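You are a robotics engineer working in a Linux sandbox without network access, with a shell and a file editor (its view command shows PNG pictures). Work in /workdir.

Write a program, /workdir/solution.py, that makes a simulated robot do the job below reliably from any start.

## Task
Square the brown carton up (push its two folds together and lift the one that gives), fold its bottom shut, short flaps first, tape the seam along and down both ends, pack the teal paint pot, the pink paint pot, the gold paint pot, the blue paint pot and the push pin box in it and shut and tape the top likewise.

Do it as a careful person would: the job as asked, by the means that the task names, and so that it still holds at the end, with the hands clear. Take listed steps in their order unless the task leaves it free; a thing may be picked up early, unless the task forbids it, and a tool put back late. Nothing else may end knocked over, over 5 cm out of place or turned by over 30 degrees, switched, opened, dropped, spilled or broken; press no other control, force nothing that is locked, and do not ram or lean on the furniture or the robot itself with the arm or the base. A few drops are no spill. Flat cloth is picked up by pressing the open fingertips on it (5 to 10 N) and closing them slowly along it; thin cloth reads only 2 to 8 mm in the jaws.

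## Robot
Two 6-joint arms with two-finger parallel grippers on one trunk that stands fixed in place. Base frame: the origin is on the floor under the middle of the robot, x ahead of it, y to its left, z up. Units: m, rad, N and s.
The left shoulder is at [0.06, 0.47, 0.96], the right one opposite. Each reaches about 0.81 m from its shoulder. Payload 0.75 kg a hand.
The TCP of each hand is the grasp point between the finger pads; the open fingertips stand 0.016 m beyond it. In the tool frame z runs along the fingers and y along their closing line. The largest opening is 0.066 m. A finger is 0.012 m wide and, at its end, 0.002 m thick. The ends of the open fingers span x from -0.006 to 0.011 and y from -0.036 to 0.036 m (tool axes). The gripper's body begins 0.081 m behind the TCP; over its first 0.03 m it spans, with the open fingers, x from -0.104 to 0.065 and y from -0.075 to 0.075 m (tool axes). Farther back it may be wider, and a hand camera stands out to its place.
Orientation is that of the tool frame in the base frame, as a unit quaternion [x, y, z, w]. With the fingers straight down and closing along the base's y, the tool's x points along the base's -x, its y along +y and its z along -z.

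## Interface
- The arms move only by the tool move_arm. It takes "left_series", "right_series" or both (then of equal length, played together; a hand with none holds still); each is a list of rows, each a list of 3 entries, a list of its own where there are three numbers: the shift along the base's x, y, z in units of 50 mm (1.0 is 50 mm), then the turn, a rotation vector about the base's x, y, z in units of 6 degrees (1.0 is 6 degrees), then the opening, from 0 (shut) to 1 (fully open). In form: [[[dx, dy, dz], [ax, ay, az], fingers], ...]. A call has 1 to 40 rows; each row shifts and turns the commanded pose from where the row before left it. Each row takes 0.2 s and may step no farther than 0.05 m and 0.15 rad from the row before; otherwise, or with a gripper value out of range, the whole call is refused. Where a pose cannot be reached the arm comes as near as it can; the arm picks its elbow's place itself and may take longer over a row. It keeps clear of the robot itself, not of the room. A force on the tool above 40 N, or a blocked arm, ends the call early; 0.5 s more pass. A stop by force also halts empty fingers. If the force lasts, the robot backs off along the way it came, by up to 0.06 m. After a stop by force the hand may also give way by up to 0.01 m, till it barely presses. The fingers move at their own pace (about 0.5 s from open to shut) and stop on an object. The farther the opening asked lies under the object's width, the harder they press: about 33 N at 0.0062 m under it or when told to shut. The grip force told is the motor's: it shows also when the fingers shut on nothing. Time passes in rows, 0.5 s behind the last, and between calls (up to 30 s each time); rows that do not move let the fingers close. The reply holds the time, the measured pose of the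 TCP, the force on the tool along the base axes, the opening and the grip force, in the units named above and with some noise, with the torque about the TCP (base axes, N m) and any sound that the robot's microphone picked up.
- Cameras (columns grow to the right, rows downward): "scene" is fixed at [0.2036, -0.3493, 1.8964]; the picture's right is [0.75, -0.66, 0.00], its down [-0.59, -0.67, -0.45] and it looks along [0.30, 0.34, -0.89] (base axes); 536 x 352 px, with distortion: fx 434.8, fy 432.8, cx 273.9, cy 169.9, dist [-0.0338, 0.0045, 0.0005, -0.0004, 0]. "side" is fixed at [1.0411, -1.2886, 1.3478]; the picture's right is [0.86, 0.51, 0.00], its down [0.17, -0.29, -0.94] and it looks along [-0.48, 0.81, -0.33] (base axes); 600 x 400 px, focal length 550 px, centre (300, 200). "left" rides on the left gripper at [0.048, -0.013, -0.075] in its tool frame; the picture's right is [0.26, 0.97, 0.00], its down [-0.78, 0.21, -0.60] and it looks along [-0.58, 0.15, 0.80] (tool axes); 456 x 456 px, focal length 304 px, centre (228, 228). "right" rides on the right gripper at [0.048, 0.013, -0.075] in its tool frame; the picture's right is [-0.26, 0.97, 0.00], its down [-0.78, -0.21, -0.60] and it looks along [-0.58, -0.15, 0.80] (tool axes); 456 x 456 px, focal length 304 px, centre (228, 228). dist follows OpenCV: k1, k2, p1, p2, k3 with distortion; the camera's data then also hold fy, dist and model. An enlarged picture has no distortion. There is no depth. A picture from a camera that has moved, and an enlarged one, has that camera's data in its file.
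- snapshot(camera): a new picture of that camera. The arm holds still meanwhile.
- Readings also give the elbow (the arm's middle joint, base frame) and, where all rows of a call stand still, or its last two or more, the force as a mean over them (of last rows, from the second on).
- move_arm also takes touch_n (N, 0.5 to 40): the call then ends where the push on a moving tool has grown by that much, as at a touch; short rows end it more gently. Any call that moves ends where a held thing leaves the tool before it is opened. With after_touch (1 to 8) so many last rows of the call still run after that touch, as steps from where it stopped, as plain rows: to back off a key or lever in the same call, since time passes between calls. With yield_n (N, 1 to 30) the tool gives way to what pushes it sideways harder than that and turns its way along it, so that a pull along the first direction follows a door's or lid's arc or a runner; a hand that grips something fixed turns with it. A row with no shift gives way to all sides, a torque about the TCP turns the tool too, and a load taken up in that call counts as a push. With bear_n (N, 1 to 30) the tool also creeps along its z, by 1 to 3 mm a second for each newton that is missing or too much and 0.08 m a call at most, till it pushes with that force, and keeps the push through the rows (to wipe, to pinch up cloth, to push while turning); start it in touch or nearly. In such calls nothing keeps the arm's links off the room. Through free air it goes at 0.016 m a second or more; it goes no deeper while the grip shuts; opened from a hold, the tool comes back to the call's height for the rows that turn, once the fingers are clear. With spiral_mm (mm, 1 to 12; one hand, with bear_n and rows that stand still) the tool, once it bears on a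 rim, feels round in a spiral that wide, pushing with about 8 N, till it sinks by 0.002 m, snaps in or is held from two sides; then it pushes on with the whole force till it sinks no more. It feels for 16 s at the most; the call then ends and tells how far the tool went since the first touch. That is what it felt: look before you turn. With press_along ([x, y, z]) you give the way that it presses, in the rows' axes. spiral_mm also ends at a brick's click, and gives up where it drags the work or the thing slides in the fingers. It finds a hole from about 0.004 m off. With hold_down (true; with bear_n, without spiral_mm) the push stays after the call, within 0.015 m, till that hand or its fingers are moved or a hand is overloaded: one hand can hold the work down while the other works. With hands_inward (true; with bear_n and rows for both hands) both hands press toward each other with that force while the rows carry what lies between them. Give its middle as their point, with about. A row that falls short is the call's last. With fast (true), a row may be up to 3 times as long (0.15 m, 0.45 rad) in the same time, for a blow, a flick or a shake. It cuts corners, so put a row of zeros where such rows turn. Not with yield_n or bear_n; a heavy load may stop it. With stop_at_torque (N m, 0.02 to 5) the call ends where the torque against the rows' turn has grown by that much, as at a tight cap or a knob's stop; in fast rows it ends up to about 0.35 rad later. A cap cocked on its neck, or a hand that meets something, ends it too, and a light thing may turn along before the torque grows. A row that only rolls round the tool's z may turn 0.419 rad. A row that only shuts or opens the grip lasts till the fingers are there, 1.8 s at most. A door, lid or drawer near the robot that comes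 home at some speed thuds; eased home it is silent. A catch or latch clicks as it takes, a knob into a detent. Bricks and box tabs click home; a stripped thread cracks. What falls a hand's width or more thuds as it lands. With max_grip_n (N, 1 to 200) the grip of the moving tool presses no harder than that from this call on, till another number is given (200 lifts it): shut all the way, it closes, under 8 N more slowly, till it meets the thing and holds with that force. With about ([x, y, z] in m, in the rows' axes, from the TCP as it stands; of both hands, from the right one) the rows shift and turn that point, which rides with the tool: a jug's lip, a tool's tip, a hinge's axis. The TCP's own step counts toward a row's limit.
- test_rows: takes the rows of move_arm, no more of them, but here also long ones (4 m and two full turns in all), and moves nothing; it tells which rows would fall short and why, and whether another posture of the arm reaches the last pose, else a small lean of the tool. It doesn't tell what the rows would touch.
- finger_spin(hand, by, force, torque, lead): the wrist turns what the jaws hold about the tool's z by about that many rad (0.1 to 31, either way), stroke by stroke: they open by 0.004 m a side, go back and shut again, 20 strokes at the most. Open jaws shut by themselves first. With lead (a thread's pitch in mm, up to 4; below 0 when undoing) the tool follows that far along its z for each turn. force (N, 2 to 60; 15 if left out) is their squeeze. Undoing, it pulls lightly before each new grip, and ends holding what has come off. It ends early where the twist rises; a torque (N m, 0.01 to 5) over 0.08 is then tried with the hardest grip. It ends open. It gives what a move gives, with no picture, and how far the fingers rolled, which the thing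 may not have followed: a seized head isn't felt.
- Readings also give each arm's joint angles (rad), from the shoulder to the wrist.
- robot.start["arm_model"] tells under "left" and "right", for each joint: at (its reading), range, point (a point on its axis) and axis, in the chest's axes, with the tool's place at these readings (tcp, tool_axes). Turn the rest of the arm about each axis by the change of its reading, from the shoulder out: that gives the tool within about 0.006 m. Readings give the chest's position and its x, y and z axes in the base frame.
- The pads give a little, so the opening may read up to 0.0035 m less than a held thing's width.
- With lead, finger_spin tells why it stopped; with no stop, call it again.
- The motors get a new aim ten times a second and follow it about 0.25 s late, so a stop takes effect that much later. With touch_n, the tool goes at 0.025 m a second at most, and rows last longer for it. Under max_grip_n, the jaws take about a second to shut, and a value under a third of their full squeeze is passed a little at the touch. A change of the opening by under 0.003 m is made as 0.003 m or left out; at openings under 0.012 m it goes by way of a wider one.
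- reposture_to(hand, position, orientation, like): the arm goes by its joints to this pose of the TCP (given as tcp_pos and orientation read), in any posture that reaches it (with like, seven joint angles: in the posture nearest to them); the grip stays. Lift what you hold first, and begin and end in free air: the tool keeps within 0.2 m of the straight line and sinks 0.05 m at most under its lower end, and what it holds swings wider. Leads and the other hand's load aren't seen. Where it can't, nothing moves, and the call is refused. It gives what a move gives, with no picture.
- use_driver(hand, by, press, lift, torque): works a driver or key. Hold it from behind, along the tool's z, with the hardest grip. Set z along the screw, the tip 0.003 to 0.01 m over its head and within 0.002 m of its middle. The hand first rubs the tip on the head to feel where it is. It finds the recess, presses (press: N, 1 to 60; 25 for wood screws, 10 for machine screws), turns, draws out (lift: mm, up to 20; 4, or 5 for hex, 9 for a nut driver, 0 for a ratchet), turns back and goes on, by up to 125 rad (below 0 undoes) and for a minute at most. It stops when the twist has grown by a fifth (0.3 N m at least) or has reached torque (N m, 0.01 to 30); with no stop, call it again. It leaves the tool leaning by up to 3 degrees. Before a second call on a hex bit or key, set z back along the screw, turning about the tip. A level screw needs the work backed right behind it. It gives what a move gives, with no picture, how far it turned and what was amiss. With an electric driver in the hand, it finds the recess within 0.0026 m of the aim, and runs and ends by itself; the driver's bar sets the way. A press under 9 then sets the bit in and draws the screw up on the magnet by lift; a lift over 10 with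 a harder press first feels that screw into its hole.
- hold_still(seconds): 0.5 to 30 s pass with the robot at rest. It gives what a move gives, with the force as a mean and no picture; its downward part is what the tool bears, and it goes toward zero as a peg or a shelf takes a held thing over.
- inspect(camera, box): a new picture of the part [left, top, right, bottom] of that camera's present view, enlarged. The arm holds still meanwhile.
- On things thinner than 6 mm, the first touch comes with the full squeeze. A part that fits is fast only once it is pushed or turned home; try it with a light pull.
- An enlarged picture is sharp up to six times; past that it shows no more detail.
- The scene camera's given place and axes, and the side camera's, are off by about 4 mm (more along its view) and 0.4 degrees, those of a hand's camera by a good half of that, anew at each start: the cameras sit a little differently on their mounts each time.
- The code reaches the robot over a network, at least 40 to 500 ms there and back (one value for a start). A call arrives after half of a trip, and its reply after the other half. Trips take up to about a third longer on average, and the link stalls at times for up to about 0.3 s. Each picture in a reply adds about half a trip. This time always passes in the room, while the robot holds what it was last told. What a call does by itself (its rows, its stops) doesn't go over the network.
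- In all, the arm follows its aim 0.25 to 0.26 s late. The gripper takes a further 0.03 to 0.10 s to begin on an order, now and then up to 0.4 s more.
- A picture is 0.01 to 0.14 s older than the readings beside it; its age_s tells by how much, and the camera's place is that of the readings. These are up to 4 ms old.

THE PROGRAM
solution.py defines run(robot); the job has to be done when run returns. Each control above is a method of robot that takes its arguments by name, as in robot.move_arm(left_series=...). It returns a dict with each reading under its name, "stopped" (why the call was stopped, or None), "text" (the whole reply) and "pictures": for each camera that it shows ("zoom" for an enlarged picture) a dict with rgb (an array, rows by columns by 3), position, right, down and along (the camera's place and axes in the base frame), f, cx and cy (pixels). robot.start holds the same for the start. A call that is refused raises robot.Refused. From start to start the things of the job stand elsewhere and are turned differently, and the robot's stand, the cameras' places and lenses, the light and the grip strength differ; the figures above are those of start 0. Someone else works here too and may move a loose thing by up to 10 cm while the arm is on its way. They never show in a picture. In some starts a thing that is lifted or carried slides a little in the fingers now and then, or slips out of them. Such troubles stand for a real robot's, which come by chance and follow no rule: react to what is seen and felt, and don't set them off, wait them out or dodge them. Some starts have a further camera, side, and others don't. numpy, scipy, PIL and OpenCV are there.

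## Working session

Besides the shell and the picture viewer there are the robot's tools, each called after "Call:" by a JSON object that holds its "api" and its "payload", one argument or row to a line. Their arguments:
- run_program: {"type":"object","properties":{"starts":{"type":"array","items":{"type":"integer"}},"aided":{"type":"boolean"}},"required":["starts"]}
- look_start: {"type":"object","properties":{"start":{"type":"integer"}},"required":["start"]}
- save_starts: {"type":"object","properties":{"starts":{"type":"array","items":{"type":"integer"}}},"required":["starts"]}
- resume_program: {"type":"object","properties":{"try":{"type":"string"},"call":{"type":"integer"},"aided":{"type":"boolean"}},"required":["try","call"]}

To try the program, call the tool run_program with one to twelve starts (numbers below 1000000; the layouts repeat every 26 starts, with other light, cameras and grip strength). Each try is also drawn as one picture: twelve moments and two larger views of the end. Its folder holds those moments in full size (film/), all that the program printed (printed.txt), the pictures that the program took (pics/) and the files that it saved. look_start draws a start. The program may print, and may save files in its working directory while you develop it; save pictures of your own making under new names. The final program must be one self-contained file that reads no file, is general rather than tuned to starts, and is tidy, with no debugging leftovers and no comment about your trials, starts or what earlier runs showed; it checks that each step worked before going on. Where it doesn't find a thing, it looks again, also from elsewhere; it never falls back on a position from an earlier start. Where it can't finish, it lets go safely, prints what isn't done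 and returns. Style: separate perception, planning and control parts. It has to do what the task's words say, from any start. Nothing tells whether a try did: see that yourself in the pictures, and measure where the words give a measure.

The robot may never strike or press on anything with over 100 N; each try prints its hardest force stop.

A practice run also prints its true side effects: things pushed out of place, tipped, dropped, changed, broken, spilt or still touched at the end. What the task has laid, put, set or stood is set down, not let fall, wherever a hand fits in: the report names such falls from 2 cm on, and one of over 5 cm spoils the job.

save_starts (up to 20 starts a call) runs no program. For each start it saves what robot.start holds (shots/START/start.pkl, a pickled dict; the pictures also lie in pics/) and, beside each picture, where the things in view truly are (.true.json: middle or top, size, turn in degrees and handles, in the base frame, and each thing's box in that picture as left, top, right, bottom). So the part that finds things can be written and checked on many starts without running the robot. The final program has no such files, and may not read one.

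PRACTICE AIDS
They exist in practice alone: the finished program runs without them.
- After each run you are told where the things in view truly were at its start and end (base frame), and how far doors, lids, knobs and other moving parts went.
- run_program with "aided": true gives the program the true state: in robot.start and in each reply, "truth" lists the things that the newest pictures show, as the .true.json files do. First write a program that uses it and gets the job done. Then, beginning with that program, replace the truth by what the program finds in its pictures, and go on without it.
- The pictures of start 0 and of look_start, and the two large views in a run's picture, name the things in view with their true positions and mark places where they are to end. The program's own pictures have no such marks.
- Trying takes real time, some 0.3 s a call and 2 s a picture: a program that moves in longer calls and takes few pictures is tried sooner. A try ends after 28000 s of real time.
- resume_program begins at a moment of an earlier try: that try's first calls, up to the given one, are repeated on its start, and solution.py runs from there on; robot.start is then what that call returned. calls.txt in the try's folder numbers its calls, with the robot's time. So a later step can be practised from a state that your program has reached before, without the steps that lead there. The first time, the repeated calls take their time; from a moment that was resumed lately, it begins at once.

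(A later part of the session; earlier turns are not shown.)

```bash
cd /workdir && wc -l src/*.py && cat src/j_job.py | sed -n 1,330p
```

```text
   268 src/a_geometry.py
   155 src/b_things.py
   187 src/c_vision.py
   118 src/d_finding.py
   219 src/e_planning.py
   327 src/f_steps.py
   248 src/g_control.py
   194 src/h_worker.py
   120 src/i_items.py
   514 src/j_job.py
    15 src/k_run.py
  2365 total


# ======================================================================================
# Control: the steps of the job
# ======================================================================================

CLAMP = 10.0
RELEASE_OPENING = 0.061
ALL_FLAPS = {(wall, end): 0.06 for wall in WALLS for end in (BOTTOM, TOP)}
BOTTOM_FLAPS = [(wall, BOTTOM) for wall in WALLS]


class Job(Handler):

    def __init__(self, robot):
        super().__init__(robot)
        self.gun_place, self.gun_left, self.taped = None, None, set()

    def make_room(self):
        start = self.carton.wall_frame("front")
        gap = start.gap_to(flat_carton(*FLAT_PLACE, self.world.table).wall_frame("front"))
        swept = [cuboid((-0.105, -0.01, -0.124), (0.255, 0.1, 0.124), frame=start.moved(gap * share)) for share in (0.1, 0.4, 0.7, 1)]
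        self.clear_space(WORK_SPACE + swept)

    def lay_straight(self):
        """Slides the flat carton to where both hands get at its folds."""
        goal = flat_carton(*FLAT_PLACE, self.world.table)

        def done():
            gap = self.carton.pose.gap_to(goal.pose)
            return np.linalg.norm(gap[:2]) < 0.02 and abs(gap[5]) < rad(4)

        def slide():
            ways = self.approach(CARTON, lambda: self.plan_both(
                lambda hand: sliding_ways(self.carton, goal, hand), 0, ["table"], [CARTON]), 0)
            self.rig.follow({arm: way[:1] for arm, way in ways.items()})
            self.rig.press({arm: -UP * 6 for arm in ways})
            self.rig.follow({arm: way[1:-1] for arm, way in ways.items()}, 0.008)
            self.rig.press({arm: NO_PUSH for arm in ways})
            self.rig.follow({arm: way[-1:] for arm, way in ways.items()})
            self.world.put(goal)
            self.look_again(CARTON, *self.arms)

        self.persist("laying the carton straight", done, slide)

    def open_out(self):
        """Pushes the two folds together and lifts the one that gives."""
        slants = itertools.cycle(np.radians((39, 34, 42)))

        def squeeze():
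            self.lay_straight()
            slant = next(slants)
            ways = self.approach(CARTON, lambda: self.plan_both(
                lambda hand: [(0, fold_way(self.carton, hand, slant))], FOLD_OPENING, ["table"], [CARTON], EITHER_ROLL[:1]), FOLD_OPENING)
            flat, across = self.carton, self.carton.wall_frame("front").R[:, 0]
            self.rig.follow({arm: way[:1] for arm, way in ways.items()}, 0.012)
            self.rig.follow({arm: way[1:2] for arm, way in ways.items()}, 0.004, pushes={arm: -UP * 2 for arm in ways})
            self.rig.press({self.left: -UP * 7})
            went = level(self.rig.bear({self.right: -across * 5 - UP * 2})[self.right])
            self.rig.press({self.left: across * 9 - UP * 7, self.right: -across * 9 - UP})
            ways[self.right] = [pose.shifted(went) for pose in ways[self.right]]
            for reached, corner in enumerate(SQUARING[1:], 2):
                force = np.interp(corner, (rad(16), rad(42)), (15, 3))
                self.rig.follow({arm: [way[reached]] for arm, way in ways.items()}, 0.005,
                                pushes={self.left: across * force - UP * 7, self.right: -across * force})
                span = np.linalg.norm(self.right.pose.p - self.left.pose.p) - np.linalg.norm(self.right.target.p - self.left.target.p)
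                if rad(20) < corner < rad(50) and not -0.016 < span < 0.007:
                    break
            self.rig.wait(2)
            self.rig.follow({arm: way[reached:0:-1][:5] for arm, way in ways.items()}, pushes={arm: NO_PUSH for arm in ways})
            self.rig.follow({self.left: [self.left.target.shifted(UP * 0.03 - across * 0.03)],
                             self.right: [self.right.target.shifted(UP * 0.01 + across * 0.05)]})
            self.world.put(flat.changed(corner=rad(32)))
            self.look_again(CARTON, *self.arms, corner=0.15, or_else=[flat])

        self.persist("opening the carton out", lambda: self.carton.corner > rad(22), squeeze, 5)

    def stand_up(self):
        """Lifts the carton by its upper bottom flap and stands it on its open top."""
        def lift():
            self.park(self.left)
            pinch, lifted, over, landing, end, clear = self.approach(CARTON, lambda: {
                self.right: self.plan(self.right, raising_ways(self.carton), RAISE_OPENING, without=[CARTON])}, RAISE_OPENING)[self.right]
            lying = self.carton
            self.rig.follow({self.right: [pinch]})
            self.right.opening = 0
            self.rig.follow({self.right: [pinch, lifted]}, 0.03)
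            self.rig.wait(3)
            self.rig.follow({self.right: [over]})
            self.rig.follow({self.right: [landing, end]}, 0.006)
            self.rig.grip({self.right: PINCH_OPENING})
            self.rig.follow({self.right: [clear]})
            self.world.put(standing_carton(*STAND_PLACE, self.world.table, HUNG_CORNER))
            self.look_again(CARTON, self.right, corner=0.2, flaps=ALL_FLAPS, or_else=[lying])

        self.persist("standing the carton up", lambda: self.carton.pose.R[2, 2] > 0.9, lift)

    def steer(self, walls, place, bends=()):
        """Takes the carton by two opposite upright flaps, bends it to some corner angles and carries it to a place."""
        def plan():
            cartons = carried(self.carton, place, bends)
            return self.plan_both(lambda hand: steering_ways(cartons, wall_for(cartons[-1], walls, hand)), PINCH_OPENING, without=[CARTON])

        ways = self.approach(CARTON, plan, PINCH_OPENING, corner=0.05, flaps=ALL_FLAPS)
        self.rig.follow({arm: way[:1] for arm, way in ways.items()})
        self.rig.grip({arm: 0 for arm in ways})
        self.rig.follow({arm: way[1:-1] for arm, way in ways.items()}, 0.012, 0.06)
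        self.rig.grip({arm: PINCH_OPENING for arm in ways})
        self.rig.follow({arm: way[-1:] for arm, way in ways.items()})
        pinched = [(wall, self.carton.upper_end) for wall in walls]
        self.world.put(carried(self.carton, place, bends)[-1].changed(flaps={flap: 0.6 * self.carton.flaps[flap] for flap in pinched}))
        self.look_again(CARTON, *self.arms, corner=0.12, flaps={**ALL_FLAPS, **dict.fromkeys(pinched, 0.12)})

    def bring_to(self, place, within=0.015):
        """Carries the carton by its upper long flaps to a place (x, y, yaw), unless it is there."""
        def there():
            pose = self.carton.pose
            return np.linalg.norm(pose.p[:2] - place[:2]) < within and abs(wrap(2 * (pose.yaw - place[2]))) / 2 < within * 5

        self.persist("moving the carton", there, lambda: self.steer(LONG_WALLS, place))

    def square_up(self):
        """Opens the flat carton out, stands it up and bends it past square, so that it keeps its shape."""
        self.make_room()
        self.open_out()
        self.stand_up()
        self.persist("bending the carton square", lambda: abs(self.carton.corner - np.pi / 2) < rad(8),
                     lambda: self.steer(SHORT_WALLS, FOLD_PLACE, np.radians((151 if self.carton.corner < np.pi / 2 else 70, 90))))

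    # Folding

    def upper_flaps(self, walls):
        return [self.carton.flaps[wall, self.carton.upper_end] for wall in walls]

    def push_flaps(self, ways, pushes, steps):
        """Drives hands through some steps of their ways, each pushing along its own row of directions."""
        for i in steps:
            lag = self.rig.drive({arm: ways[arm][i] for arm in pushes}, {arm: pushes[arm][i] for arm in pushes}, 12)
            if lag > 0.02:
                raise Trouble("the flaps jam")

    def let_spring(self, ways, farthest):
        """Takes the hands back along their ways, and sees how far the flaps, which were bent so far, have sprung back."""
        self.rig.press({arm: NO_PUSH for arm in ways})
        count = min(map(len, ways.values())) * 2 // 3
        self.rig.follow({arm: way[::-1][:count] + [way[-count].shifted(UP * 0.07)] for arm, way in ways.items()})
        end = self.carton.upper_end
        self.world.put(self.carton.changed(flaps={(wall, end): sprung_back(angle) for wall, angle in farthest.items()}))
        self.look_again(CARTON, *self.arms, corner=0.03, flaps={(wall, end): 0.25 for wall in WALLS})

    def fold_pair(self, walls, farthest):
        """Pushes two opposite upper flaps at once, inward or outward as far as an angle."""
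        moving = [(wall, self.carton.upper_end) for wall in walls]
        angles = folding_angles(self.carton, walls, farthest)
        ways = self.approach(CARTON, lambda: self.plan_both(
            lambda hand: folding_ways(self.carton, wall_for(self.carton, walls, hand), angles), 0, walls, moving),
            0, corner=0.03, flaps={flap: 0.1 for flap in moving})
        self.rig.follow({arm: way[:1] for arm, way in ways.items()}, 0.012)
        pushes = {arm: folding_pushes(self.carton, wall_for(self.carton, walls, arm.hand), angles) for arm in ways}
        self.push_flaps(ways, pushes, range(1, len(angles)))
        self.let_spring(ways, {wall: farthest for wall in walls})

    def press_shut(self, arm, wall, bracing):
        """Pushes an upper long flap shut with one hand, and gives its way. The other hand keeps its place, pushing along `bracing`."""
        flap, other = (wall, self.carton.upper_end), self.rig.other(arm)
        angles = folding_angles(self.carton, [wall], np.pi / 2)
        way = self.approach(CARTON, lambda: {arm: self.plan(
            arm, folding_ways(self.carton, wall, angles), 0, WALLS, [(each, flap[1]) for each in SHORT_WALLS + (wall,)], other.balls)},
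            0, flaps={flap: 0.2})[arm]
        self.rig.follow({arm: way[:1]}, 0.012)
        pushes = {arm: folding_pushes(self.carton, wall, angles)}
        if bracing is not None:
            pushes[other] = [bracing] * len(way)
        self.push_flaps({arm: way, other: [other.target] * len(way)}, pushes, range(1, len(way)))
        self.world.put(self.carton.changed(flaps={flap: np.pi / 2}))
        return way

    def fold_long_flaps(self):
        """The left hand rolls one long flap over while the right holds the short ones down; then both are pressed shut."""
        end, left, right = self.carton.upper_end, self.left, self.right
        first, second = (wall_for(self.carton, LONG_WALLS, hand) for hand in HANDS)
        moving = [(wall, end) for wall in SHORT_WALLS + (first,)]

        def plan():
            angles = np.linspace(self.carton.flaps[first, end], ROLLED, 7)
            return self.plan_both(lambda hand: rolling_ways(self.carton, first, angles) if hand == "left"
                                  else holding_ways(self.carton, second, len(angles)), (ROLL_OPENING, FULL_OPENING), SHORT_WALLS, moving)

        ways = self.approach(CARTON, plan, (ROLL_OPENING, FULL_OPENING), corner=0.03, flaps={(wall, end): 0.1 for wall in WALLS})
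        self.rig.follow({left: ways[left][:1]}, 0.012)
        self.rig.grip({left: 0})
        self.rig.drive({right: ways[right][0]}, {right: -UP}, 8)
        self.rig.follow({left: ways[left][1:-1]}, 0.006)
        self.rig.follow({right: ways[right][-1:]}, pushes={right: NO_PUSH})
        self.world.put(self.carton.changed(flaps={**dict.fromkeys(moving, rad(88)), (first, end): ROLLED}))
        ways[right] = self.press_shut(right, second, self.carton.wall_frame(first).R[:, 1])
        self.rig.press({left: NO_PUSH, right: -UP * 14})
        self.rig.grip({left: ROLL_OPENING / 2})
        self.rig.follow({left: ways[left][-1:]})
        self.world.put(self.carton.changed(flaps={(first, end): sprung_back(ROLLED)}))
        ways[left] = self.press_shut(left, first, None)
        self.rig.press({arm: -UP * 10 for arm in ways}, 8)
        self.let_spring(ways, dict.fromkeys(LONG_WALLS, np.pi / 2))

    def fold_shut(self):
        """Folds the upper flaps, the short ones first. Over the packed things these cannot be bent as far."""
        def short_flaps():
            self.bring_to(FOLD_PLACE)
            self.fold_pair(SHORT_WALLS, rad(128 if self.world.packed else 142))

        def long_flaps():
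            self.bring_to(WORK_PLACE)
            self.fold_long_flaps()

        self.clear_space(WORK_SPACE)
        self.persist("folding the short flaps", lambda: min(self.upper_flaps(SHORT_WALLS)) > rad(66), short_flaps)
        self.persist("folding the long flaps", lambda: min(self.upper_flaps(LONG_WALLS)) > rad(38), long_flaps)

    def roll_over(self):
        """Clamps the carton between the hands, rolls it over in the air and sets it down on its bottom."""
        def plan():
            for skew, sense in itertools.product(np.radians((6, 12, 0, 18)), (1, -1)):
                states[:] = overturned(self.carton.slid(0, 0, skew), self.world.table, sense)
                with contextlib.suppress(Trouble):
                    return self.plan_both(lambda hand: clamping_ways(states, wall_for(states[0], LONG_WALLS, hand)), FULL_OPENING, without=[CARTON])
            raise Trouble("the hands cannot turn the carton over")

        def squeeze(carton, down=0):
            return {arm: carton.wall_frame(wall_for(states[0], LONG_WALLS, arm.hand)).R[:, 1] * CLAMP - UP * down for arm in self.arms}

        states = []
        ways = self.approach(CARTON, plan, FULL_OPENING, corner=0.02)
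        self.rig.follow({arm: way[:1] for arm, way in ways.items()}, 0.008)
        self.rig.follow({arm: way[1:2] for arm, way in ways.items()}, 0.002, pushes=squeeze(states[0]))
        for i, carton in enumerate(states[1:], 2):
            self.rig.follow({arm: [way[i]] for arm, way in ways.items()}, 0.01, 0.07, squeeze(carton, 2 * (carton is states[-1])))
            span = np.linalg.norm(self.right.pose.p - self.left.pose.p) - np.linalg.norm(self.right.target.p - self.left.target.p)
            if span < -0.02:
                raise Trouble("the carton is no longer between the hands")
        self.rig.press({arm: NO_PUSH for arm in ways})
        self.rig.follow({arm: way[-1:] for arm, way in ways.items()})
        self.world.put(states[-1])
        self.look_again(CARTON, *self.arms, corner=0.03, flaps={(wall, TOP): 0.1 for wall in WALLS})

    def turn_over(self):
        self.clear_space(WORK_SPACE)
        self.persist("turning the carton over", lambda: self.carton.upper_end == TOP, self.roll_over)

    # Packing

    def packing_room(self, arm, opening, *touching):
        return self.room(arm, opening, ("table",) + touching, BOTTOM_FLAPS)

    def packing_grips(self, arm, name):
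        """The leans and rolls of the tool with which a thing goes into the carton easily, best first."""
        thing, options = self.world[name], []
        for lean, roll in itertools.product(np.radians((14, 20) if name == PINS else (26, 32)), EITHER_ROLL):
            hold = (grasp(thing, lean, thing.pose.yaw + np.pi / 2) @ roll).inverse() @ thing.pose
            room = self.packing_room(arm, RELEASE_OPENING, name).carrying(filling(thing.changed(hold).boxes()))
            options += [(score, lean, roll) for score, _ in ranked_ways(room, packing_ways(self.carton, name, hold), None, 0.002, AS_GIVEN, 1)]
        if not options:
            raise Trouble(f"there is no room for the {name}")
        return [option[1:] for option in sorted(options, key=lambda option: -option[0])]

    def put_in(self, name):
        arm = self.arm_for(name)
        self.park(self.rig.other(arm))
        grips = self.packing_grips(arm, name)

        def pick():
            for lean, roll in grips:
                with contextlib.suppress(NoWay):
                    return {arm: self.plan(arm, grasp_ways(self.world[name], lean), FULL_OPENING, ["table"], [name], rolls=(roll,))}
            raise NoWay(f"the {name} cannot be taken as it has to be")

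        def lower():
            return {arm: self.plan(arm, packing_ways(self.carton, name, arm.hold), RELEASE_OPENING, ["table"], BOTTOM_FLAPS, least=0.001, rolls=AS_GIVEN)}

        try:
            grip, = self.approach(name, pick, FULL_OPENING)[arm]
        except NoWay:
            return self.shift_item(name, WORK_SPACE + self.world[name].boxes())
        self.take(arm, name, grip)
        self.rig.follow({arm: [grip.shifted(UP * 0.06)]})
        arm.check_hold()
        self.travel(arm, lower()[arm][0])
        self.look_at_load(arm)
        down, = self.approach(CARTON, lower, 0, flaps={(wall, TOP): 0.04 for wall in WALLS})[arm]
        above = arm.target
        try:
            self.rig.follow({arm: [above.moved(above.gap_to(down) * 0.7)]})
            self.rig.settle(arm)
            self.rig.follow({arm: [down]}, 0.008, pushes={arm: -UP * 1.5})
            if arm.pose.p[2] - down.p[2] > 0.012:
                raise Trouble(f"the {name} does not reach the carton's floor")
            self.release(arm, RELEASE_OPENING, self.carton.floor.p[2])
        finally:
            self.rig.follow({arm: [above]}, pushes={arm: NO_PUSH})
        self.look_inside(arm, name)

    def nudge(self, name):
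        pot = self.world[name]
        arm = self.left if pot.pose.p[1] < self.carton.pose.p[1] else self.right
        self.park(self.rig.other(arm))
        start, end, above = self.approach(CARTON, lambda: {arm: self.plan(
            arm, nudging_ways(self.carton, self.world[name]), 0, ["table", name], BOTTOM_FLAPS, least=0)}, 0)[arm]
        try:
            self.rig.follow({arm: [start]})
            self.rig.settle(arm)
            self.rig.grip({arm: FULL_OPENING})
            self.rig.follow({arm: [end]}, 0.005, pushes={arm: unit(end.p - start.p)})
        finally:
            arm.opening = 0.04
            self.rig.follow({arm: [start, above]}, pushes={arm: NO_PUSH})
        along = self.carton.floor.inverse()(self.world[name].pose.p)[0]
        self.world.put(self.world[name].slid(*self.carton.floor.R[:2, 0] * (math.copysign(POT_CORNER, along) - along), 0))
        self.look_inside(arm, name)

    def open_wide(self):
        """Sees to it that the carton stands at its place for packing, with its long flaps bent outward."""
        self.bring_to(PACK_PLACE, 0.03)
        self.persist("bending the long flaps outward", lambda: max(self.upper_flaps(LONG_WALLS)) < rad(-14),
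                     lambda: self.fold_pair(LONG_WALLS, rad(-47)))

    def pack(self):
        def put_in():
            self.open_wide()
            self.put_in(name)

        for name in ITEMS:
```

```bash
cd /workdir && cat src/j_job.py | sed -n 330,800p; cat src/k_run.py
```

```text
        for name in ITEMS:
            self.persist(f"packing the {name}", lambda: self.carton.holds(self.world[name]), put_in, 5)
            self.world.packed.add(name)
            if name in POTS:
                self.persist(f"pushing the {name} into its corner", lambda: abs(self.carton.floor.inverse()(
                    self.world[name].pose.p)[0]) > POT_CORNER - 0.009, lambda: self.nudge(name))

    # Taping

    def take_gun(self):
        """Grips the gun's handle lightly, so that the gun swings nose down as it is raised, and then firmly."""
        arm = self.right
        way = self.approach(GUN, lambda: {arm: self.plan(
            arm, raising_gun_ways(self.world[GUN]), GUN_OPENING, ["table"], [GUN], rolls=AS_GIVEN)}, GUN_OPENING)[arm]
        lying = self.world[GUN].pose
        if self.gun_place is None or np.linalg.norm(lying.p - self.gun_left) > 0.025:
            self.gun_place, self.gun_left = lying, lying.p
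        self.rig.follow({arm: [way[0].shifted(UP * 0.009)]}, 0.012)
        for opening in (0.038, 0.03, 0.03):
            self.rig.grip({arm: opening})
            self.rig.touch_down(arm)
            self.rig.grip({arm: 0}, 30)
            if arm.width < DEEP_GRIP:
                break
        if not (fits_in(GUN, arm.width) and arm.width < DEEP_GRIP):
            raise Trouble("the fingers did not shut deep round the gun's handle")
        way = [pose.shifted(UP * (arm.pose.p[2] - way[0].p[2])) for pose in way]
        self.rig.grip({arm: 0}, 10)
        self.rig.follow({arm: way[1:-1]}, 0.012, pushes={arm: UP * 2})
        self.rig.grip({arm: 0})
        arm.take_up(GUN, GUN_HOLD)
        self.rig.follow({arm: way[-1:]}, 0.012, pushes={arm: NO_PUSH})
        arm.check_hold()

    def look_at_gun(self, *views):
        """Measures how the gun lies in the right hand, with the scene camera and in some further views."""
        arm = self.right
        arm.check_hold()
        gun = Thing(GUN, arm.pose @ arm.hold)
        views = [view for view in views if view] + [self.rig.scene_view(gun.pose.p, 0.22)]
        gun, fit = measure(views, gun, self.around(), gun.slips_in(arm.pose, 0.008, 0.06))
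        if fit.share > 0.28:
            arm.take_up(GUN, arm.pose.inverse() @ gun.pose)
        return fit.share > 0.28

    def put_back(self, arm):
        """Sets the gun's nose down where it lay and lets it swing flat."""
        if arm.held != GUN:
            return super().put_back(arm)

        def plan():
            way = best_way(self.room(arm, touching=["table"]).carrying(NO_LOAD), lowering_gun_ways(self.gun_place, arm.hold), arm.goal, rolls=AS_GIVEN)
            if way is None:
                raise Trouble("the gun cannot be put back")
            return way

        way = plan()
        self.travel(arm, way[0])
        self.look_at_gun()
        way = plan()
        self.rig.follow({arm: way[:2]}, 0.008)
        arm.check_hold()
        arm.unload()
        self.rig.grip({arm: 0}, 10)
        self.rig.follow({arm: way[2:-1]}, 0.012)
        self.rig.grip({arm: GUN_OPENING})
        self.rig.follow({arm: way[-1:]})
        self.world.put(Thing(GUN, self.gun_place))
        self.gun_left = self.look_again(GUN, arm).pose.p

    def gun_balls(self, seam, places):
        """The balls that the right arm and the gun fill at some places of the seam."""
        arm = self.right
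        q = arm.linkage.joints([seam.gun_at(place) @ arm.hold.inverse() for place in places])
        if not joint_margin(q).min() > 0:
            raise Trouble("the gun cannot be led along the seam")
        middles, radii = arm.linkage.balls(q, arm.width, arm.load)
        return middles.reshape(-1, 3), np.tile(radii, len(q))

    def set_roller(self, seam, place, by_way_of):
        """Leads the roller, just clear of the carton, by some places to another, and presses it on there."""
        arm, outward = self.right, seam.at(place)[1]
        first, *rest = (seam.gun_at(each, 0.008) @ arm.hold.inverse() for each in by_way_of)
        self.rig.follow({arm: [first]}, 0.004, pushes={arm: NO_PUSH})
        self.rig.follow({arm: rest or [first]}, 0.008)
        self.rig.follow({arm: [seam.gun_at(place) @ arm.hold.inverse()]}, 0.003, pushes={arm: -outward * ROLLER_PRESS})

    def roll_tape(self, seam, start, end):
        """Draws the pressed roller over a face of the carton, step by step from where it is found to be.

        The gun rocks in the fingers as it is pressed, so its hold is corrected by where the face lies.
        """
        arm, pull, place = self.right, 1.0, start
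        _, outward, onward = seam.at(start)
        for _ in range(int((end - start) / 0.008) + 3):
            arm.check_hold()
            gone = arm.pose(arm.contact) - seam.at(start)[0]
            place = max(place, start + gone @ onward)
            arm.take_up(GUN, arm.hold.shifted(-outward @ arm.pose.R * (gone @ outward)))
            if place > end - 0.004:
                return
            self.rig.follow({arm: [seam.gun_at(min(place + 0.016, end)) @ arm.hold.inverse()]}, 0.008,
                            pushes={arm: onward * pull - outward * ROLLER_PRESS})
            pull = np.clip(pull + 0.4 * arm.missing(onward)[1], 0, 6)
        raise Trouble("the gun sticks")

    def tape_stroke(self):
        """Holds the flaps shut with the left hand and draws the tape up the far end, along the seam and down the near end."""
        left, right, end = self.left, self.right, self.carton.upper_end
        flaps = [(wall, end) for wall in WALLS]
        seam = Seam(self.carton)
        self.travel(right, seam.gun_at(Seam.START, 0.045).shifted(UP * 0.02) @ right.hold.inverse())
        self.look_at_gun(self.glance(left, right.pose(right.hold((0.07, 0, 0))), 0.3, 0.15, leaning(seam.frame.R[:, 0], rad(65))))
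        hanging = right.hold
        astride = self.approach(CARTON, lambda: {left: self.plan(
            left, astride_ways(Seam(self.carton)), FULL_OPENING, WALLS, flaps, self.gun_balls(Seam(self.carton), (Seam.START, -0.12, Seam.CAUGHT)))},
            FULL_OPENING, flaps=dict.fromkeys(flaps, 0.1))[left]
        self.rig.follow({left: astride}, 0.008, pushes={left: -UP * 8})
        self.rig.press({left: -UP * HOLD_DOWN})
        self.world.put(self.carton.changed(flaps=dict.fromkeys(flaps, np.pi / 2)))
        seam = Seam(self.look_again(CARTON, left, corner=0.02))
        self.set_roller(seam, Seam.START, [Seam.START - 0.008])
        self.roll_tape(seam, Seam.START, -Seam.WALL - 0.006)
        self.set_roller(seam, 0.012 - Seam.FLAT, np.linspace(-Seam.WALL, 0.008 - Seam.FLAT, 4))
        self.roll_tape(seam, 0.012 - Seam.FLAT, Seam.CAUGHT)

        self.rig.press({left: NO_PUSH})
        self.rig.follow({left: [backed(left.target, 0.04)]})
        way = self.plan(left, side_hold_ways(seam), 0, WALLS, flaps, self.gun_balls(seam, np.linspace(Seam.CAUGHT, Seam.END, 8)))
        self.travel(left, way[0], 0)
        self.rig.follow({left: way[1:]}, 0.008)
        self.rig.press({left: -UP * HOLD_DOWN})
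        seam = Seam(self.look_again(CARTON, left))
        self.roll_tape(seam, Seam.CAUGHT, Seam.FLAT - 0.006)
        right.take_up(GUN, hanging @ GUN_DROOP)
        self.set_roller(seam, Seam.WALL + 0.022, np.linspace(Seam.FLAT, Seam.WALL + 0.02, 5))
        self.roll_tape(seam, Seam.WALL + 0.022, Seam.END)
        self.rig.sounds.clear()
        for k, pitch in enumerate(degrees(-52, -30, 5), 1):
            self.rig.follow({right: [seam.gun_at(Seam.END + 0.004 * k, 0.001 * k, pitch) @ right.hold.inverse()]}, 0.008,
                            pushes={right: seam.frame.R[:, 0] * 7 - UP * 3})
            if any("snap" in sound for sound in self.rig.sounds):
                break
        self.rig.press({right: NO_PUSH})
        away = seam.gun_at(Seam.END, 0.03, pitch) @ right.hold.inverse()
        self.rig.follow({right: [away, away.shifted(UP * 0.09)]}, 0.01)
        self.rig.press({left: NO_PUSH})
        self.rig.follow({left: way[:1]})

    def tape_holds(self, arm):
        """Looks with a hand's camera at whether the tape lies along its half of the seam and down that end."""
        frame, side = Seam(self.carton).frame, -1 if arm is self.left else 1
        points = frame([(side * x, 0, 0) for x in np.arange(0, 0.1, 0.01)] + [(side * Seam.FLAT, 0, -z) for z in np.arange(0.015, 0.036, 0.004)])
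        shown = tape_shown(self.rig.scene_view(frame.p, 0.2), points, frame.R[:, 1]) & (frame.p[2] - points[:, 2] < 0.005)
        for seed in range(3):
            view = self.glance(arm, frame((side * 0.09, 0, -0.02)), 0.3, 0.1 + 0.1 * seed, leaning(-side * frame.R[:, 0], rad(50)), seed)
            if view is not None:
                shown |= tape_shown(view, points, frame.R[:, 1])
            if shown.all():
                break
        return shown.all()

    def tape(self):
        """Tapes the upper seam and puts the gun back."""
        end = self.carton.upper_end

        def attempt():
            self.persist("taking the gun", lambda: self.right.held == GUN, self.take_gun, 4)
            self.tape_stroke()
            self.put_back(self.right)
            self.park()
            self.look_again(CARTON, flaps={(wall, end): 0.1 for wall in LONG_WALLS})
            for arm in self.arms:
                if min(self.upper_flaps(LONG_WALLS)) < rad(80) or not self.tape_holds(arm):
                    raise Trouble("the tape does not lie all along the seam and down both ends")
                self.park(arm)
            self.taped.add(end)

        self.persist("taping the seam", lambda: end in self.taped, attempt)

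    def steps(self):
        return [("finding the things", self.survey), ("squaring the carton up", self.square_up),
                ("folding the bottom shut", self.fold_shut), ("taping the bottom", self.tape),
                ("turning the carton over", self.turn_over), ("packing", self.pack),
                ("folding the top shut", self.fold_shut), ("taping the top", self.tape)]


def run(robot):
    job = Job(robot)
    steps = job.steps()
    try:
        while steps:
            steps[0][1]()
            print("done:", steps.pop(0)[0])
    except Trouble as trouble:
        print(f"stopped, as {trouble}. Not done: {', '.join(what for what, _ in steps)}")
        try:
            job.back_off()
        except Trouble as further:
            print(f"the hands could not be cleared: {further}")
```

```bash
cd /workdir && cat src/g_control.py; sed -n '/^GUN_GRIP/,$p' src/f_steps.py
```

```text
# ======================================================================================
# Control: moving the arms and taking pictures
# ======================================================================================

FRICTION = vec(0.0052, 0.0108, 0.0075, 0.0022, 0.0017, 0.006)     # how far each joint trails its command
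SOFTNESS = vec(0.010, 0.005, 0.005, 0.017, 0.012, 0.02)           # how far each joint gives, in rad per N m
ROW_SHIFT, ROW_TURN = 0.05, rad(6)
NO_PUSH = np.zeros(3)


class Blocked(Trouble):
    """A move ended early."""


def camera_pose(picture):
    return Pose(picture["position"], np.column_stack([picture["right"], picture["down"], picture["along"]]))


class Arm:
    """One arm: its readings, what it was last told, and how to tell it so that it gets where it should.

    `push` is the force that it is to exert at the point `contact` of the tool. `held` names what it holds and `hold`
    is that thing's pose in the tool frame; the balls `load` fill it, and its `weight` hangs at the point `centre`.
    """

    def __init__(self, hand, start):
        self.hand = hand
        self.nominal = self.linkage = Linkage(hand)
        self.read(start)
        self.mount = self.reading.inverse() @ camera_pose(start["pictures"][hand])
        self.opening = min(self.width, FULL_OPENING)
        self.unload()
        self.rest()

    def unload(self):
        self.held, self.hold, self.load = None, None, NO_LOAD
        self.weight, self.centre, self.contact = 0.0, np.zeros(3), UP * FINGERTIP

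    def take_up(self, name, hold):
        self.held, self.hold, self.load = name, hold, filling(Thing(name, hold).boxes())
        if name == GUN:
            self.weight, self.centre, self.contact = GUN_WEIGHT, hold(GUN_CENTRE), hold(ROLLER)

    def check_hold(self):
        if not fits_in(self.held, self.width):
            raise Trouble(f"the {self.held} is not in the {self.hand} hand")

    def read(self, reply):
        side, self.angles = -1 if self.hand == "left" else 1, list(reply[self.hand + "_joint angles"])
        self.q = np.delete(self.angles, 2) * (side, 1, 1, side, 1, side)
        self.reading = Pose(reply[self.hand + "_tcp_pos"], Rotation.from_quat(reply[self.hand + "_orientation"]).as_matrix())
        self.width, self.force = reply[self.hand + "_width"], vec(*reply[self.hand + "_wrist_force"])

    def rest(self):
        """Makes the arm's present place its goal."""
        self.goal, self.driven = self.q, self.q
        self.heading, self.bias, self.push = np.zeros(6), np.zeros(6), NO_PUSH
        self.aim = self.aims_for([self.q], NO_PUSH)[0]

    @property
    def pose(self):
        return self.linkage.pose(self.q)

    @property
    def target(self):
        return self.linkage.pose(self.goal)

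    @property
    def balls(self):
        return self.linkage.balls(self.q, self.width, self.load)

    def missing(self, way):
        """How far the point of contact trails its goal along a way, and the force that would make up for that."""
        lag = (self.target(self.contact) - self.pose(self.contact)) @ unit(way)
        return lag, lag / (SOFTNESS @ self.linkage.torques(self.goal, unit(way), self.target(self.contact)) ** 2)

    def aims_for(self, track, push):
        """The poses to command along a joint track while the push changes evenly, allowing for sag and friction."""
        aims = []
        for self.goal, self.push in zip(track, np.linspace(self.push, push, len(track) + 1)[1:]):
            tool = self.nominal.pose(self.goal)
            torques = (self.nominal.torques(self.goal, self.push, tool(self.contact))
                       + self.nominal.torques(self.goal, UP * self.weight, tool(self.centre)))
            driven = self.goal + SOFTNESS * torques
            self.heading, self.driven = np.clip(self.heading + (driven - self.driven) / 0.003, -1, 1), driven
            aims.append(self.nominal.pose(driven - self.nominal.sag(self.goal) + FRICTION * self.heading + self.bias))
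        return aims

    def rows_for(self, aims):
        rows = []
        for aim in aims:
            gap, self.aim = self.aim.gap_to(aim), aim
            rows.append([(gap[:3] / ROW_SHIFT).tolist(), (gap[3:] / ROW_TURN).tolist(), self.opening / FULL_OPENING])
        return rows


class Rig:
    """The robot's two arms and its cameras."""

    def __init__(self, robot):
        self.robot, self.sounds = robot, []
        self.arms = {hand: Arm(hand, robot.start) for hand in HANDS}
        self.left, self.right = (self.arms[hand] for hand in HANDS)
        self.scene, self.scene_error, self.gains = robot.start["pictures"]["scene"], np.zeros(6), {}

    def other(self, arm):
        return self.left if arm is self.right else self.right

    def call(self, name, **arguments):
        try:
            reply = getattr(self.robot, name)(**arguments)
        except self.robot.Refused as refusal:
            raise Trouble(f"{name} was refused: {refusal}")
        for arm in self.arms.values():
            if arm.hand + "_tcp_pos" in reply:
                arm.read(reply)
        self.sounds += [line for line in reply["text"].splitlines() if line.startswith("heard")]
        return reply

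    def anchor(self):
        """Makes the robot's aims known, at the start and after a stop, by sending the arms to where they are."""
        for arm in self.arms.values():
            arm.rest()
            self.call("reposture_to", hand=arm.hand, position=arm.aim.p.tolist(), like=arm.angles,
                      orientation=Rotation.from_matrix(arm.aim.R).as_quat().tolist())

    def play(self, tracks, pushes=None, **options):
        """Plays joint tracks of equal length, one for each arm that moves, ending with the given pushes."""
        aims = {arm: [arm.aim] + arm.aims_for(track, (pushes or {}).get(arm, arm.push)) for arm, track in tracks.items()}
        rows = {arm: [] for arm in aims}
        for i in range(1, len(next(iter(aims.values())))):
            gaps = {arm: poses[i - 1].gap_to(poses[i]) for arm, poses in aims.items()}
            parts = max(len(between(poses[i - 1], poses[i], 0.048, 0.145)) for poses in aims.values())
            for arm, poses in aims.items():
                rows[arm] += arm.rows_for([poses[i - 1].moved(gaps[arm] * (k + 1) / parts) for k in range(parts)])
        for first in range(0, len(next(iter(rows.values()))), 40):
            reply = self.call("move_arm", **{arm.hand + "_series": r[first:first + 40] for arm, r in rows.items()}, **options)
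            short = [f"{key}: {value}" for key, value in reply.items() if "out of reach" in key]
            if reply["stopped"] or short:
                self.anchor()
                raise Blocked(reply["stopped"] or short[0])

    def follow(self, ways, step=0.015, step_angle=0.08, pushes=None):
        """Moves arms together on straight ways through their poses, of which each has equally many."""
        ways = {arm: [arm.target] + list(poses) for arm, poses in ways.items()}
        fine = {arm: [] for arm in ways}
        for i in range(1, len(next(iter(ways.values())))):
            parts = max(len(between(poses[i - 1], poses[i], step, step_angle)) for poses in ways.values())
            for arm, poses in ways.items():
                gap = poses[i - 1].gap_to(poses[i])
                fine[arm] += [poses[i - 1].moved(gap * (k + 1) / parts) for k in range(parts)]
        tracks = {arm: arm.linkage.joints(poses) for arm, poses in fine.items()}
        for arm, track in tracks.items():
            if not (joint_margin(track).min() > -0.035 and np.abs(np.diff([arm.goal, *track], axis=0)).max() < 2.5):
                raise Trouble(f"the {arm.hand} arm cannot follow that way")
        self.play(tracks, pushes)

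    def shift(self, arm, by, step=0.015):
        self.follow({arm: [arm.target.shifted(by)]}, step)

    def press(self, pushes, rows=4):
        """Changes the arms' pushes where they stand."""
        self.play({arm: [arm.goal] * rows for arm in pushes}, pushes)

    def bear(self, pushes, farthest=0.03):
        """Lets arms go on along their pushes until they truly exert them. Gives how far each went."""
        starts = {arm: arm.target.p for arm in pushes}
        self.press(pushes)
        for _ in range(8):
            ahead = {arm: max((arm.pose.p - arm.target.p) @ unit(push), 0) for arm, push in pushes.items()}
            if max(ahead.values()) < 0.0015:
                break
            if any(np.linalg.norm(arm.target.p - start) > farthest for arm, start in starts.items()):
                raise Trouble("a hand met nothing to press on")
            self.follow({arm: [arm.target.shifted(unit(push) * ahead[arm])] for arm, push in pushes.items()}, 0.005)
        return {arm: arm.target.p - start for arm, start in starts.items()}

    def touch_down(self, arm):
        """Lowers a hand by small steps until it trails them, as it has met something, and rests it there."""
        free, force = arm.missing(-UP)[0], arm.force[2]
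        for _ in range(14):
            self.shift(arm, -UP * 0.002)
            lag = arm.missing(-UP)[0]
            if lag > max(free, 0) + 0.003 or lag > free + 0.001 and arm.force[2] > force + 18:
                return self.follow({arm: [arm.target.shifted(UP * lag)]}, pushes={arm: -UP})
        raise Trouble("a hand met nothing to rest on")

    def drive(self, poses, ways, most):
        """Moves arms to poses against a resistance, pushing along some ways as hard as it takes. Gives the worst lag."""
        forces = {arm: np.linalg.norm(arm.push) for arm in poses}
        self.follow({arm: [pose] for arm, pose in poses.items()}, 0.006, pushes={arm: unit(ways[arm]) * forces[arm] for arm in poses})
        for _ in range(4):
            lacks = {arm: arm.missing(ways[arm]) for arm in poses}
            worst = max(abs(lag) for lag, _ in lacks.values())
            changed = {arm: np.clip(forces[arm] + 0.8 * lack, 0, most) for arm, (_, lack) in lacks.items()}
            if worst < 0.0035 or all(abs(changed[arm] - forces[arm]) < 0.5 for arm in poses):
                break
            forces = changed
            self.press({arm: unit(ways[arm]) * forces[arm] for arm in poses}, 3)
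        return worst

    def settle(self, *arms, within=0.0015):
        """Corrects arms in free air until they are where they were sent."""
        for _ in range(3):
            gaps = {arm: arm.pose.gap_to(arm.target) * (1, 1, 1, 0.1, 0.1, 0.1) for arm in arms}
            off = [arm for arm in arms if np.abs(gaps[arm]).max() > within]
            if not off:
                return
            for arm in off:
                error = arm.goal - arm.q
                arm.bias = np.clip(arm.bias + error * (error * arm.heading > 0), -0.03, 0.03)
                arm.heading = np.where(np.abs(error) > 0.002, np.sign(error), arm.heading)
            self.play({arm: [arm.goal] for arm in off})

    def grip(self, openings, force=200):
        """Opens or shuts grippers where they stand."""
        for arm, opening in openings.items():
            arm.opening = opening
        self.play({arm: [arm.goal] * 2 for arm in openings}, max_grip_n=force)

    def wait(self, seconds):
        self.call("hold_still", seconds=seconds)

    def view(self, camera, picture, pose):
        """A view in true colours, with the parts of the robot that may hide things in it."""
        middles, radii = (np.concatenate(part) for part in zip(*(arm.linkage.balls(arm.q, arm.width) for arm in self.arms.values())))
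        apart = np.linalg.norm(middles - pose.p, axis=1) > radii + 0.012
        hiding = middles[apart], radii[apart]
        if self.gains.get(camera) is None:
            self.gains[camera] = white_balance(View(picture, pose, hiding))
        return View(picture, pose, hiding, 1.0 if self.gains[camera] is None else self.gains[camera], 0.004 * (camera in HANDS))

    def hand_view(self, arm):
        picture = self.call("snapshot", camera=arm.hand)["pictures"][arm.hand]
        return self.view(arm.hand, picture, arm.pose @ arm.mount.moved(arm.linkage.camera_error))

    def scene_view(self, middle=None, radius=0.0):
        """The scene camera's whole picture, or an enlarged part round a point."""
        whole = View(self.scene, camera_pose(self.scene).moved(self.scene_error))
        low, high = np.zeros(2), whole.size
        if middle is not None:
            pixel, depth = whole.project(middle)
            reach = max(radius * whole.focal / depth, 30)
            low, high = np.clip(pixel - reach, 0, whole.size - 40), np.clip(pixel + reach, 40, whole.size)
        picture = self.call("inspect", camera="scene", box=[int(v) for v in (*low, *high)])["pictures"]["zoom"]
        return self.view("scene", picture, camera_pose(picture).moved(self.scene_error))
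GUN_GRIP, GUN_NOSE, GUN_CENTRE = vec(-0.052, -0.018, -0.014), vec(0.148, -0.018, -GUN_MIDDLE), vec(0.025, -0.01, 0)
GUN_TILT, GUN_OPENING, GUN_WEIGHT = rad(42), 0.054, 4.0
DEEP_GRIP = 0.021                   # a wider grip on the handle is a shallow one, in which the gun swivels
GUN_HOLD = Pose(GUN_GRIP - (0.003, 0, 0.005), turn_about(1, -GUN_TILT) @ np.diag([1, -1, -1])).inverse()
GUN_DROOP = Pose().turned(-UP * rad(5), GUN_GRIP)       # how it sinks in the fingers when it is held nearly level
ROLLER_PRESS, HOLD_DOWN = 9.0, 17.0


def on_its_nose(pose, angle):
    """The pose of the lying gun with its handle raised."""
    return pose.turned(pose.R[:, 1] * angle, pose(GUN_NOSE))


def raising_gun_ways(gun):
    """Ways to take the gun's handle from above and to raise it in an arc, the hand keeping its orientation."""
    for lean, pitch, yaw in itertools.product((0, 2, -2, 4, -4), (0, 6), (0, 3, -3, 6, -6, 9, -9)):
        gripped = gun.pose.turned(UP * rad(yaw), gun.pose(GUN_GRIP))
        axes = gripped.R @ turn(np.radians((lean, pitch, 0))) @ np.diag([1, -1, -1])
        arc = [Pose(on_its_nose(gripped, angle)(GUN_GRIP), axes) for angle in np.linspace(0, GUN_TILT + rad(pitch), 8)]
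        yield abs(lean) / 4 + pitch / 15 + abs(yaw) / 12, [arc[0].shifted(UP * 0.11)] + arc + [arc[-1].shifted(UP * 0.06)]


def lowering_gun_ways(place, hold):
    """The other way round, for the gun as it lies in the hand."""
    tool = hold.inverse()
    tilt, grip = math.asin(tool.R[0, 2]), vec(tool.p[0] - 0.004, tool.p[1], GUN_GRIP[2])
    for yaw, pitch in itertools.product((0, 3, -3, 6, -6, 10, -10, 15, -15), (0, 6)):
        lying, angle = place.turned(UP * rad(yaw)), tilt + rad(pitch)
        landing = on_its_nose(lying, angle) @ tool
        arc = [Pose(on_its_nose(lying, part)(grip), landing.R) for part in np.linspace(angle, 0, 8)[1:]]
        yield abs(yaw) / 15 + pitch / 15, [landing.shifted(UP * 0.07), landing] + arc + [arc[-1].shifted(UP * 0.11)]


class Seam:
    """The roller's way over the shut carton. A place on it is the length rolled from the middle toward the near end."""

    FLAT = HALF_LENGTH + BOARD
    BEND = ROLLER_RADIUS * np.pi / 2
    WALL = FLAT + BEND
    START, CAUGHT, END = -WALL - 0.055, -0.05, WALL + 0.054

    def __init__(self, carton):
        yaw = WORK_PLACE[2] + wrap(2 * (carton.pose.yaw - WORK_PLACE[2])) / 2
        self.frame = Pose.on_level(*carton.pose.p + UP * (LONG_HINGE + BOARD / 2), yaw)

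    def at(self, place):
        """The roller's middle, the way out of the carton and the way onward."""
        far, beyond = -np.sign(place), abs(place) - self.FLAT
        angle = far * np.clip(beyond / ROLLER_RADIUS, 0, np.pi / 2)
        outward, onward = vec(math.sin(angle), 0, math.cos(angle)), vec(-math.cos(angle), 0, math.sin(angle))
        touch = vec(far * min(abs(place), self.FLAT), 0, -max(beyond - self.BEND, 0))
        return self.frame(touch + outward * ROLLER_RADIUS), self.frame.R @ outward, self.frame.R @ onward

    def gun_at(self, place, off=0.0, pitch=None):
        """The gun's pose, so far off the carton. It hangs nose down at first and trails its roller more and more."""
        if pitch is None:
            pitch = rad(np.interp(place, (-0.12, -0.04, 0.04, 0.095, 0.125), (0, -4, -27, -54, -66)))
        middle, outward, _ = self.at(place)
        axes = self.frame.R @ turn_about(1, pitch) @ np.array([(0, 1, 0), (0, 0, -1), (-1, 0, 0)])
        return Pose(middle + outward * off - axes @ ROLLER, axes)


def astride_ways(seam):
    """Ways for the open fingers to press both long flaps shut near the near end."""
    along, across, _ = seam.frame.R.T
    for lean, spot in itertools.product((25, 32, 18), (0.055, 0.065, 0.075)):
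        down = fingertips(seam.frame((-spot, 0, 0)), tool_axes(leaning(along, rad(lean)), across))
        yield abs(lean - 25) / 40 + spot * 15, [down.shifted(UP * 0.075), down]


def side_hold_ways(seam):
    """Ways for the shut fingers to hold the carton down beside the tape."""
    along, across, _ = seam.frame.R.T
    for lean, skew, roll in itertools.product((40, 48, 32), (25, 0, 45), degrees(0, 180, 30)):
        toward = along * math.sin(rad(skew)) - across * math.cos(rad(skew))
        down = fingertips(seam.frame((0, 0.06, 0.002)), tool_axes(leaning(toward, rad(lean)), along) @ turn_about(2, roll))
        yield abs(lean - 40) / 40 + abs(skew - 25) / 80, [down.shifted(UP * 0.05), down]
```

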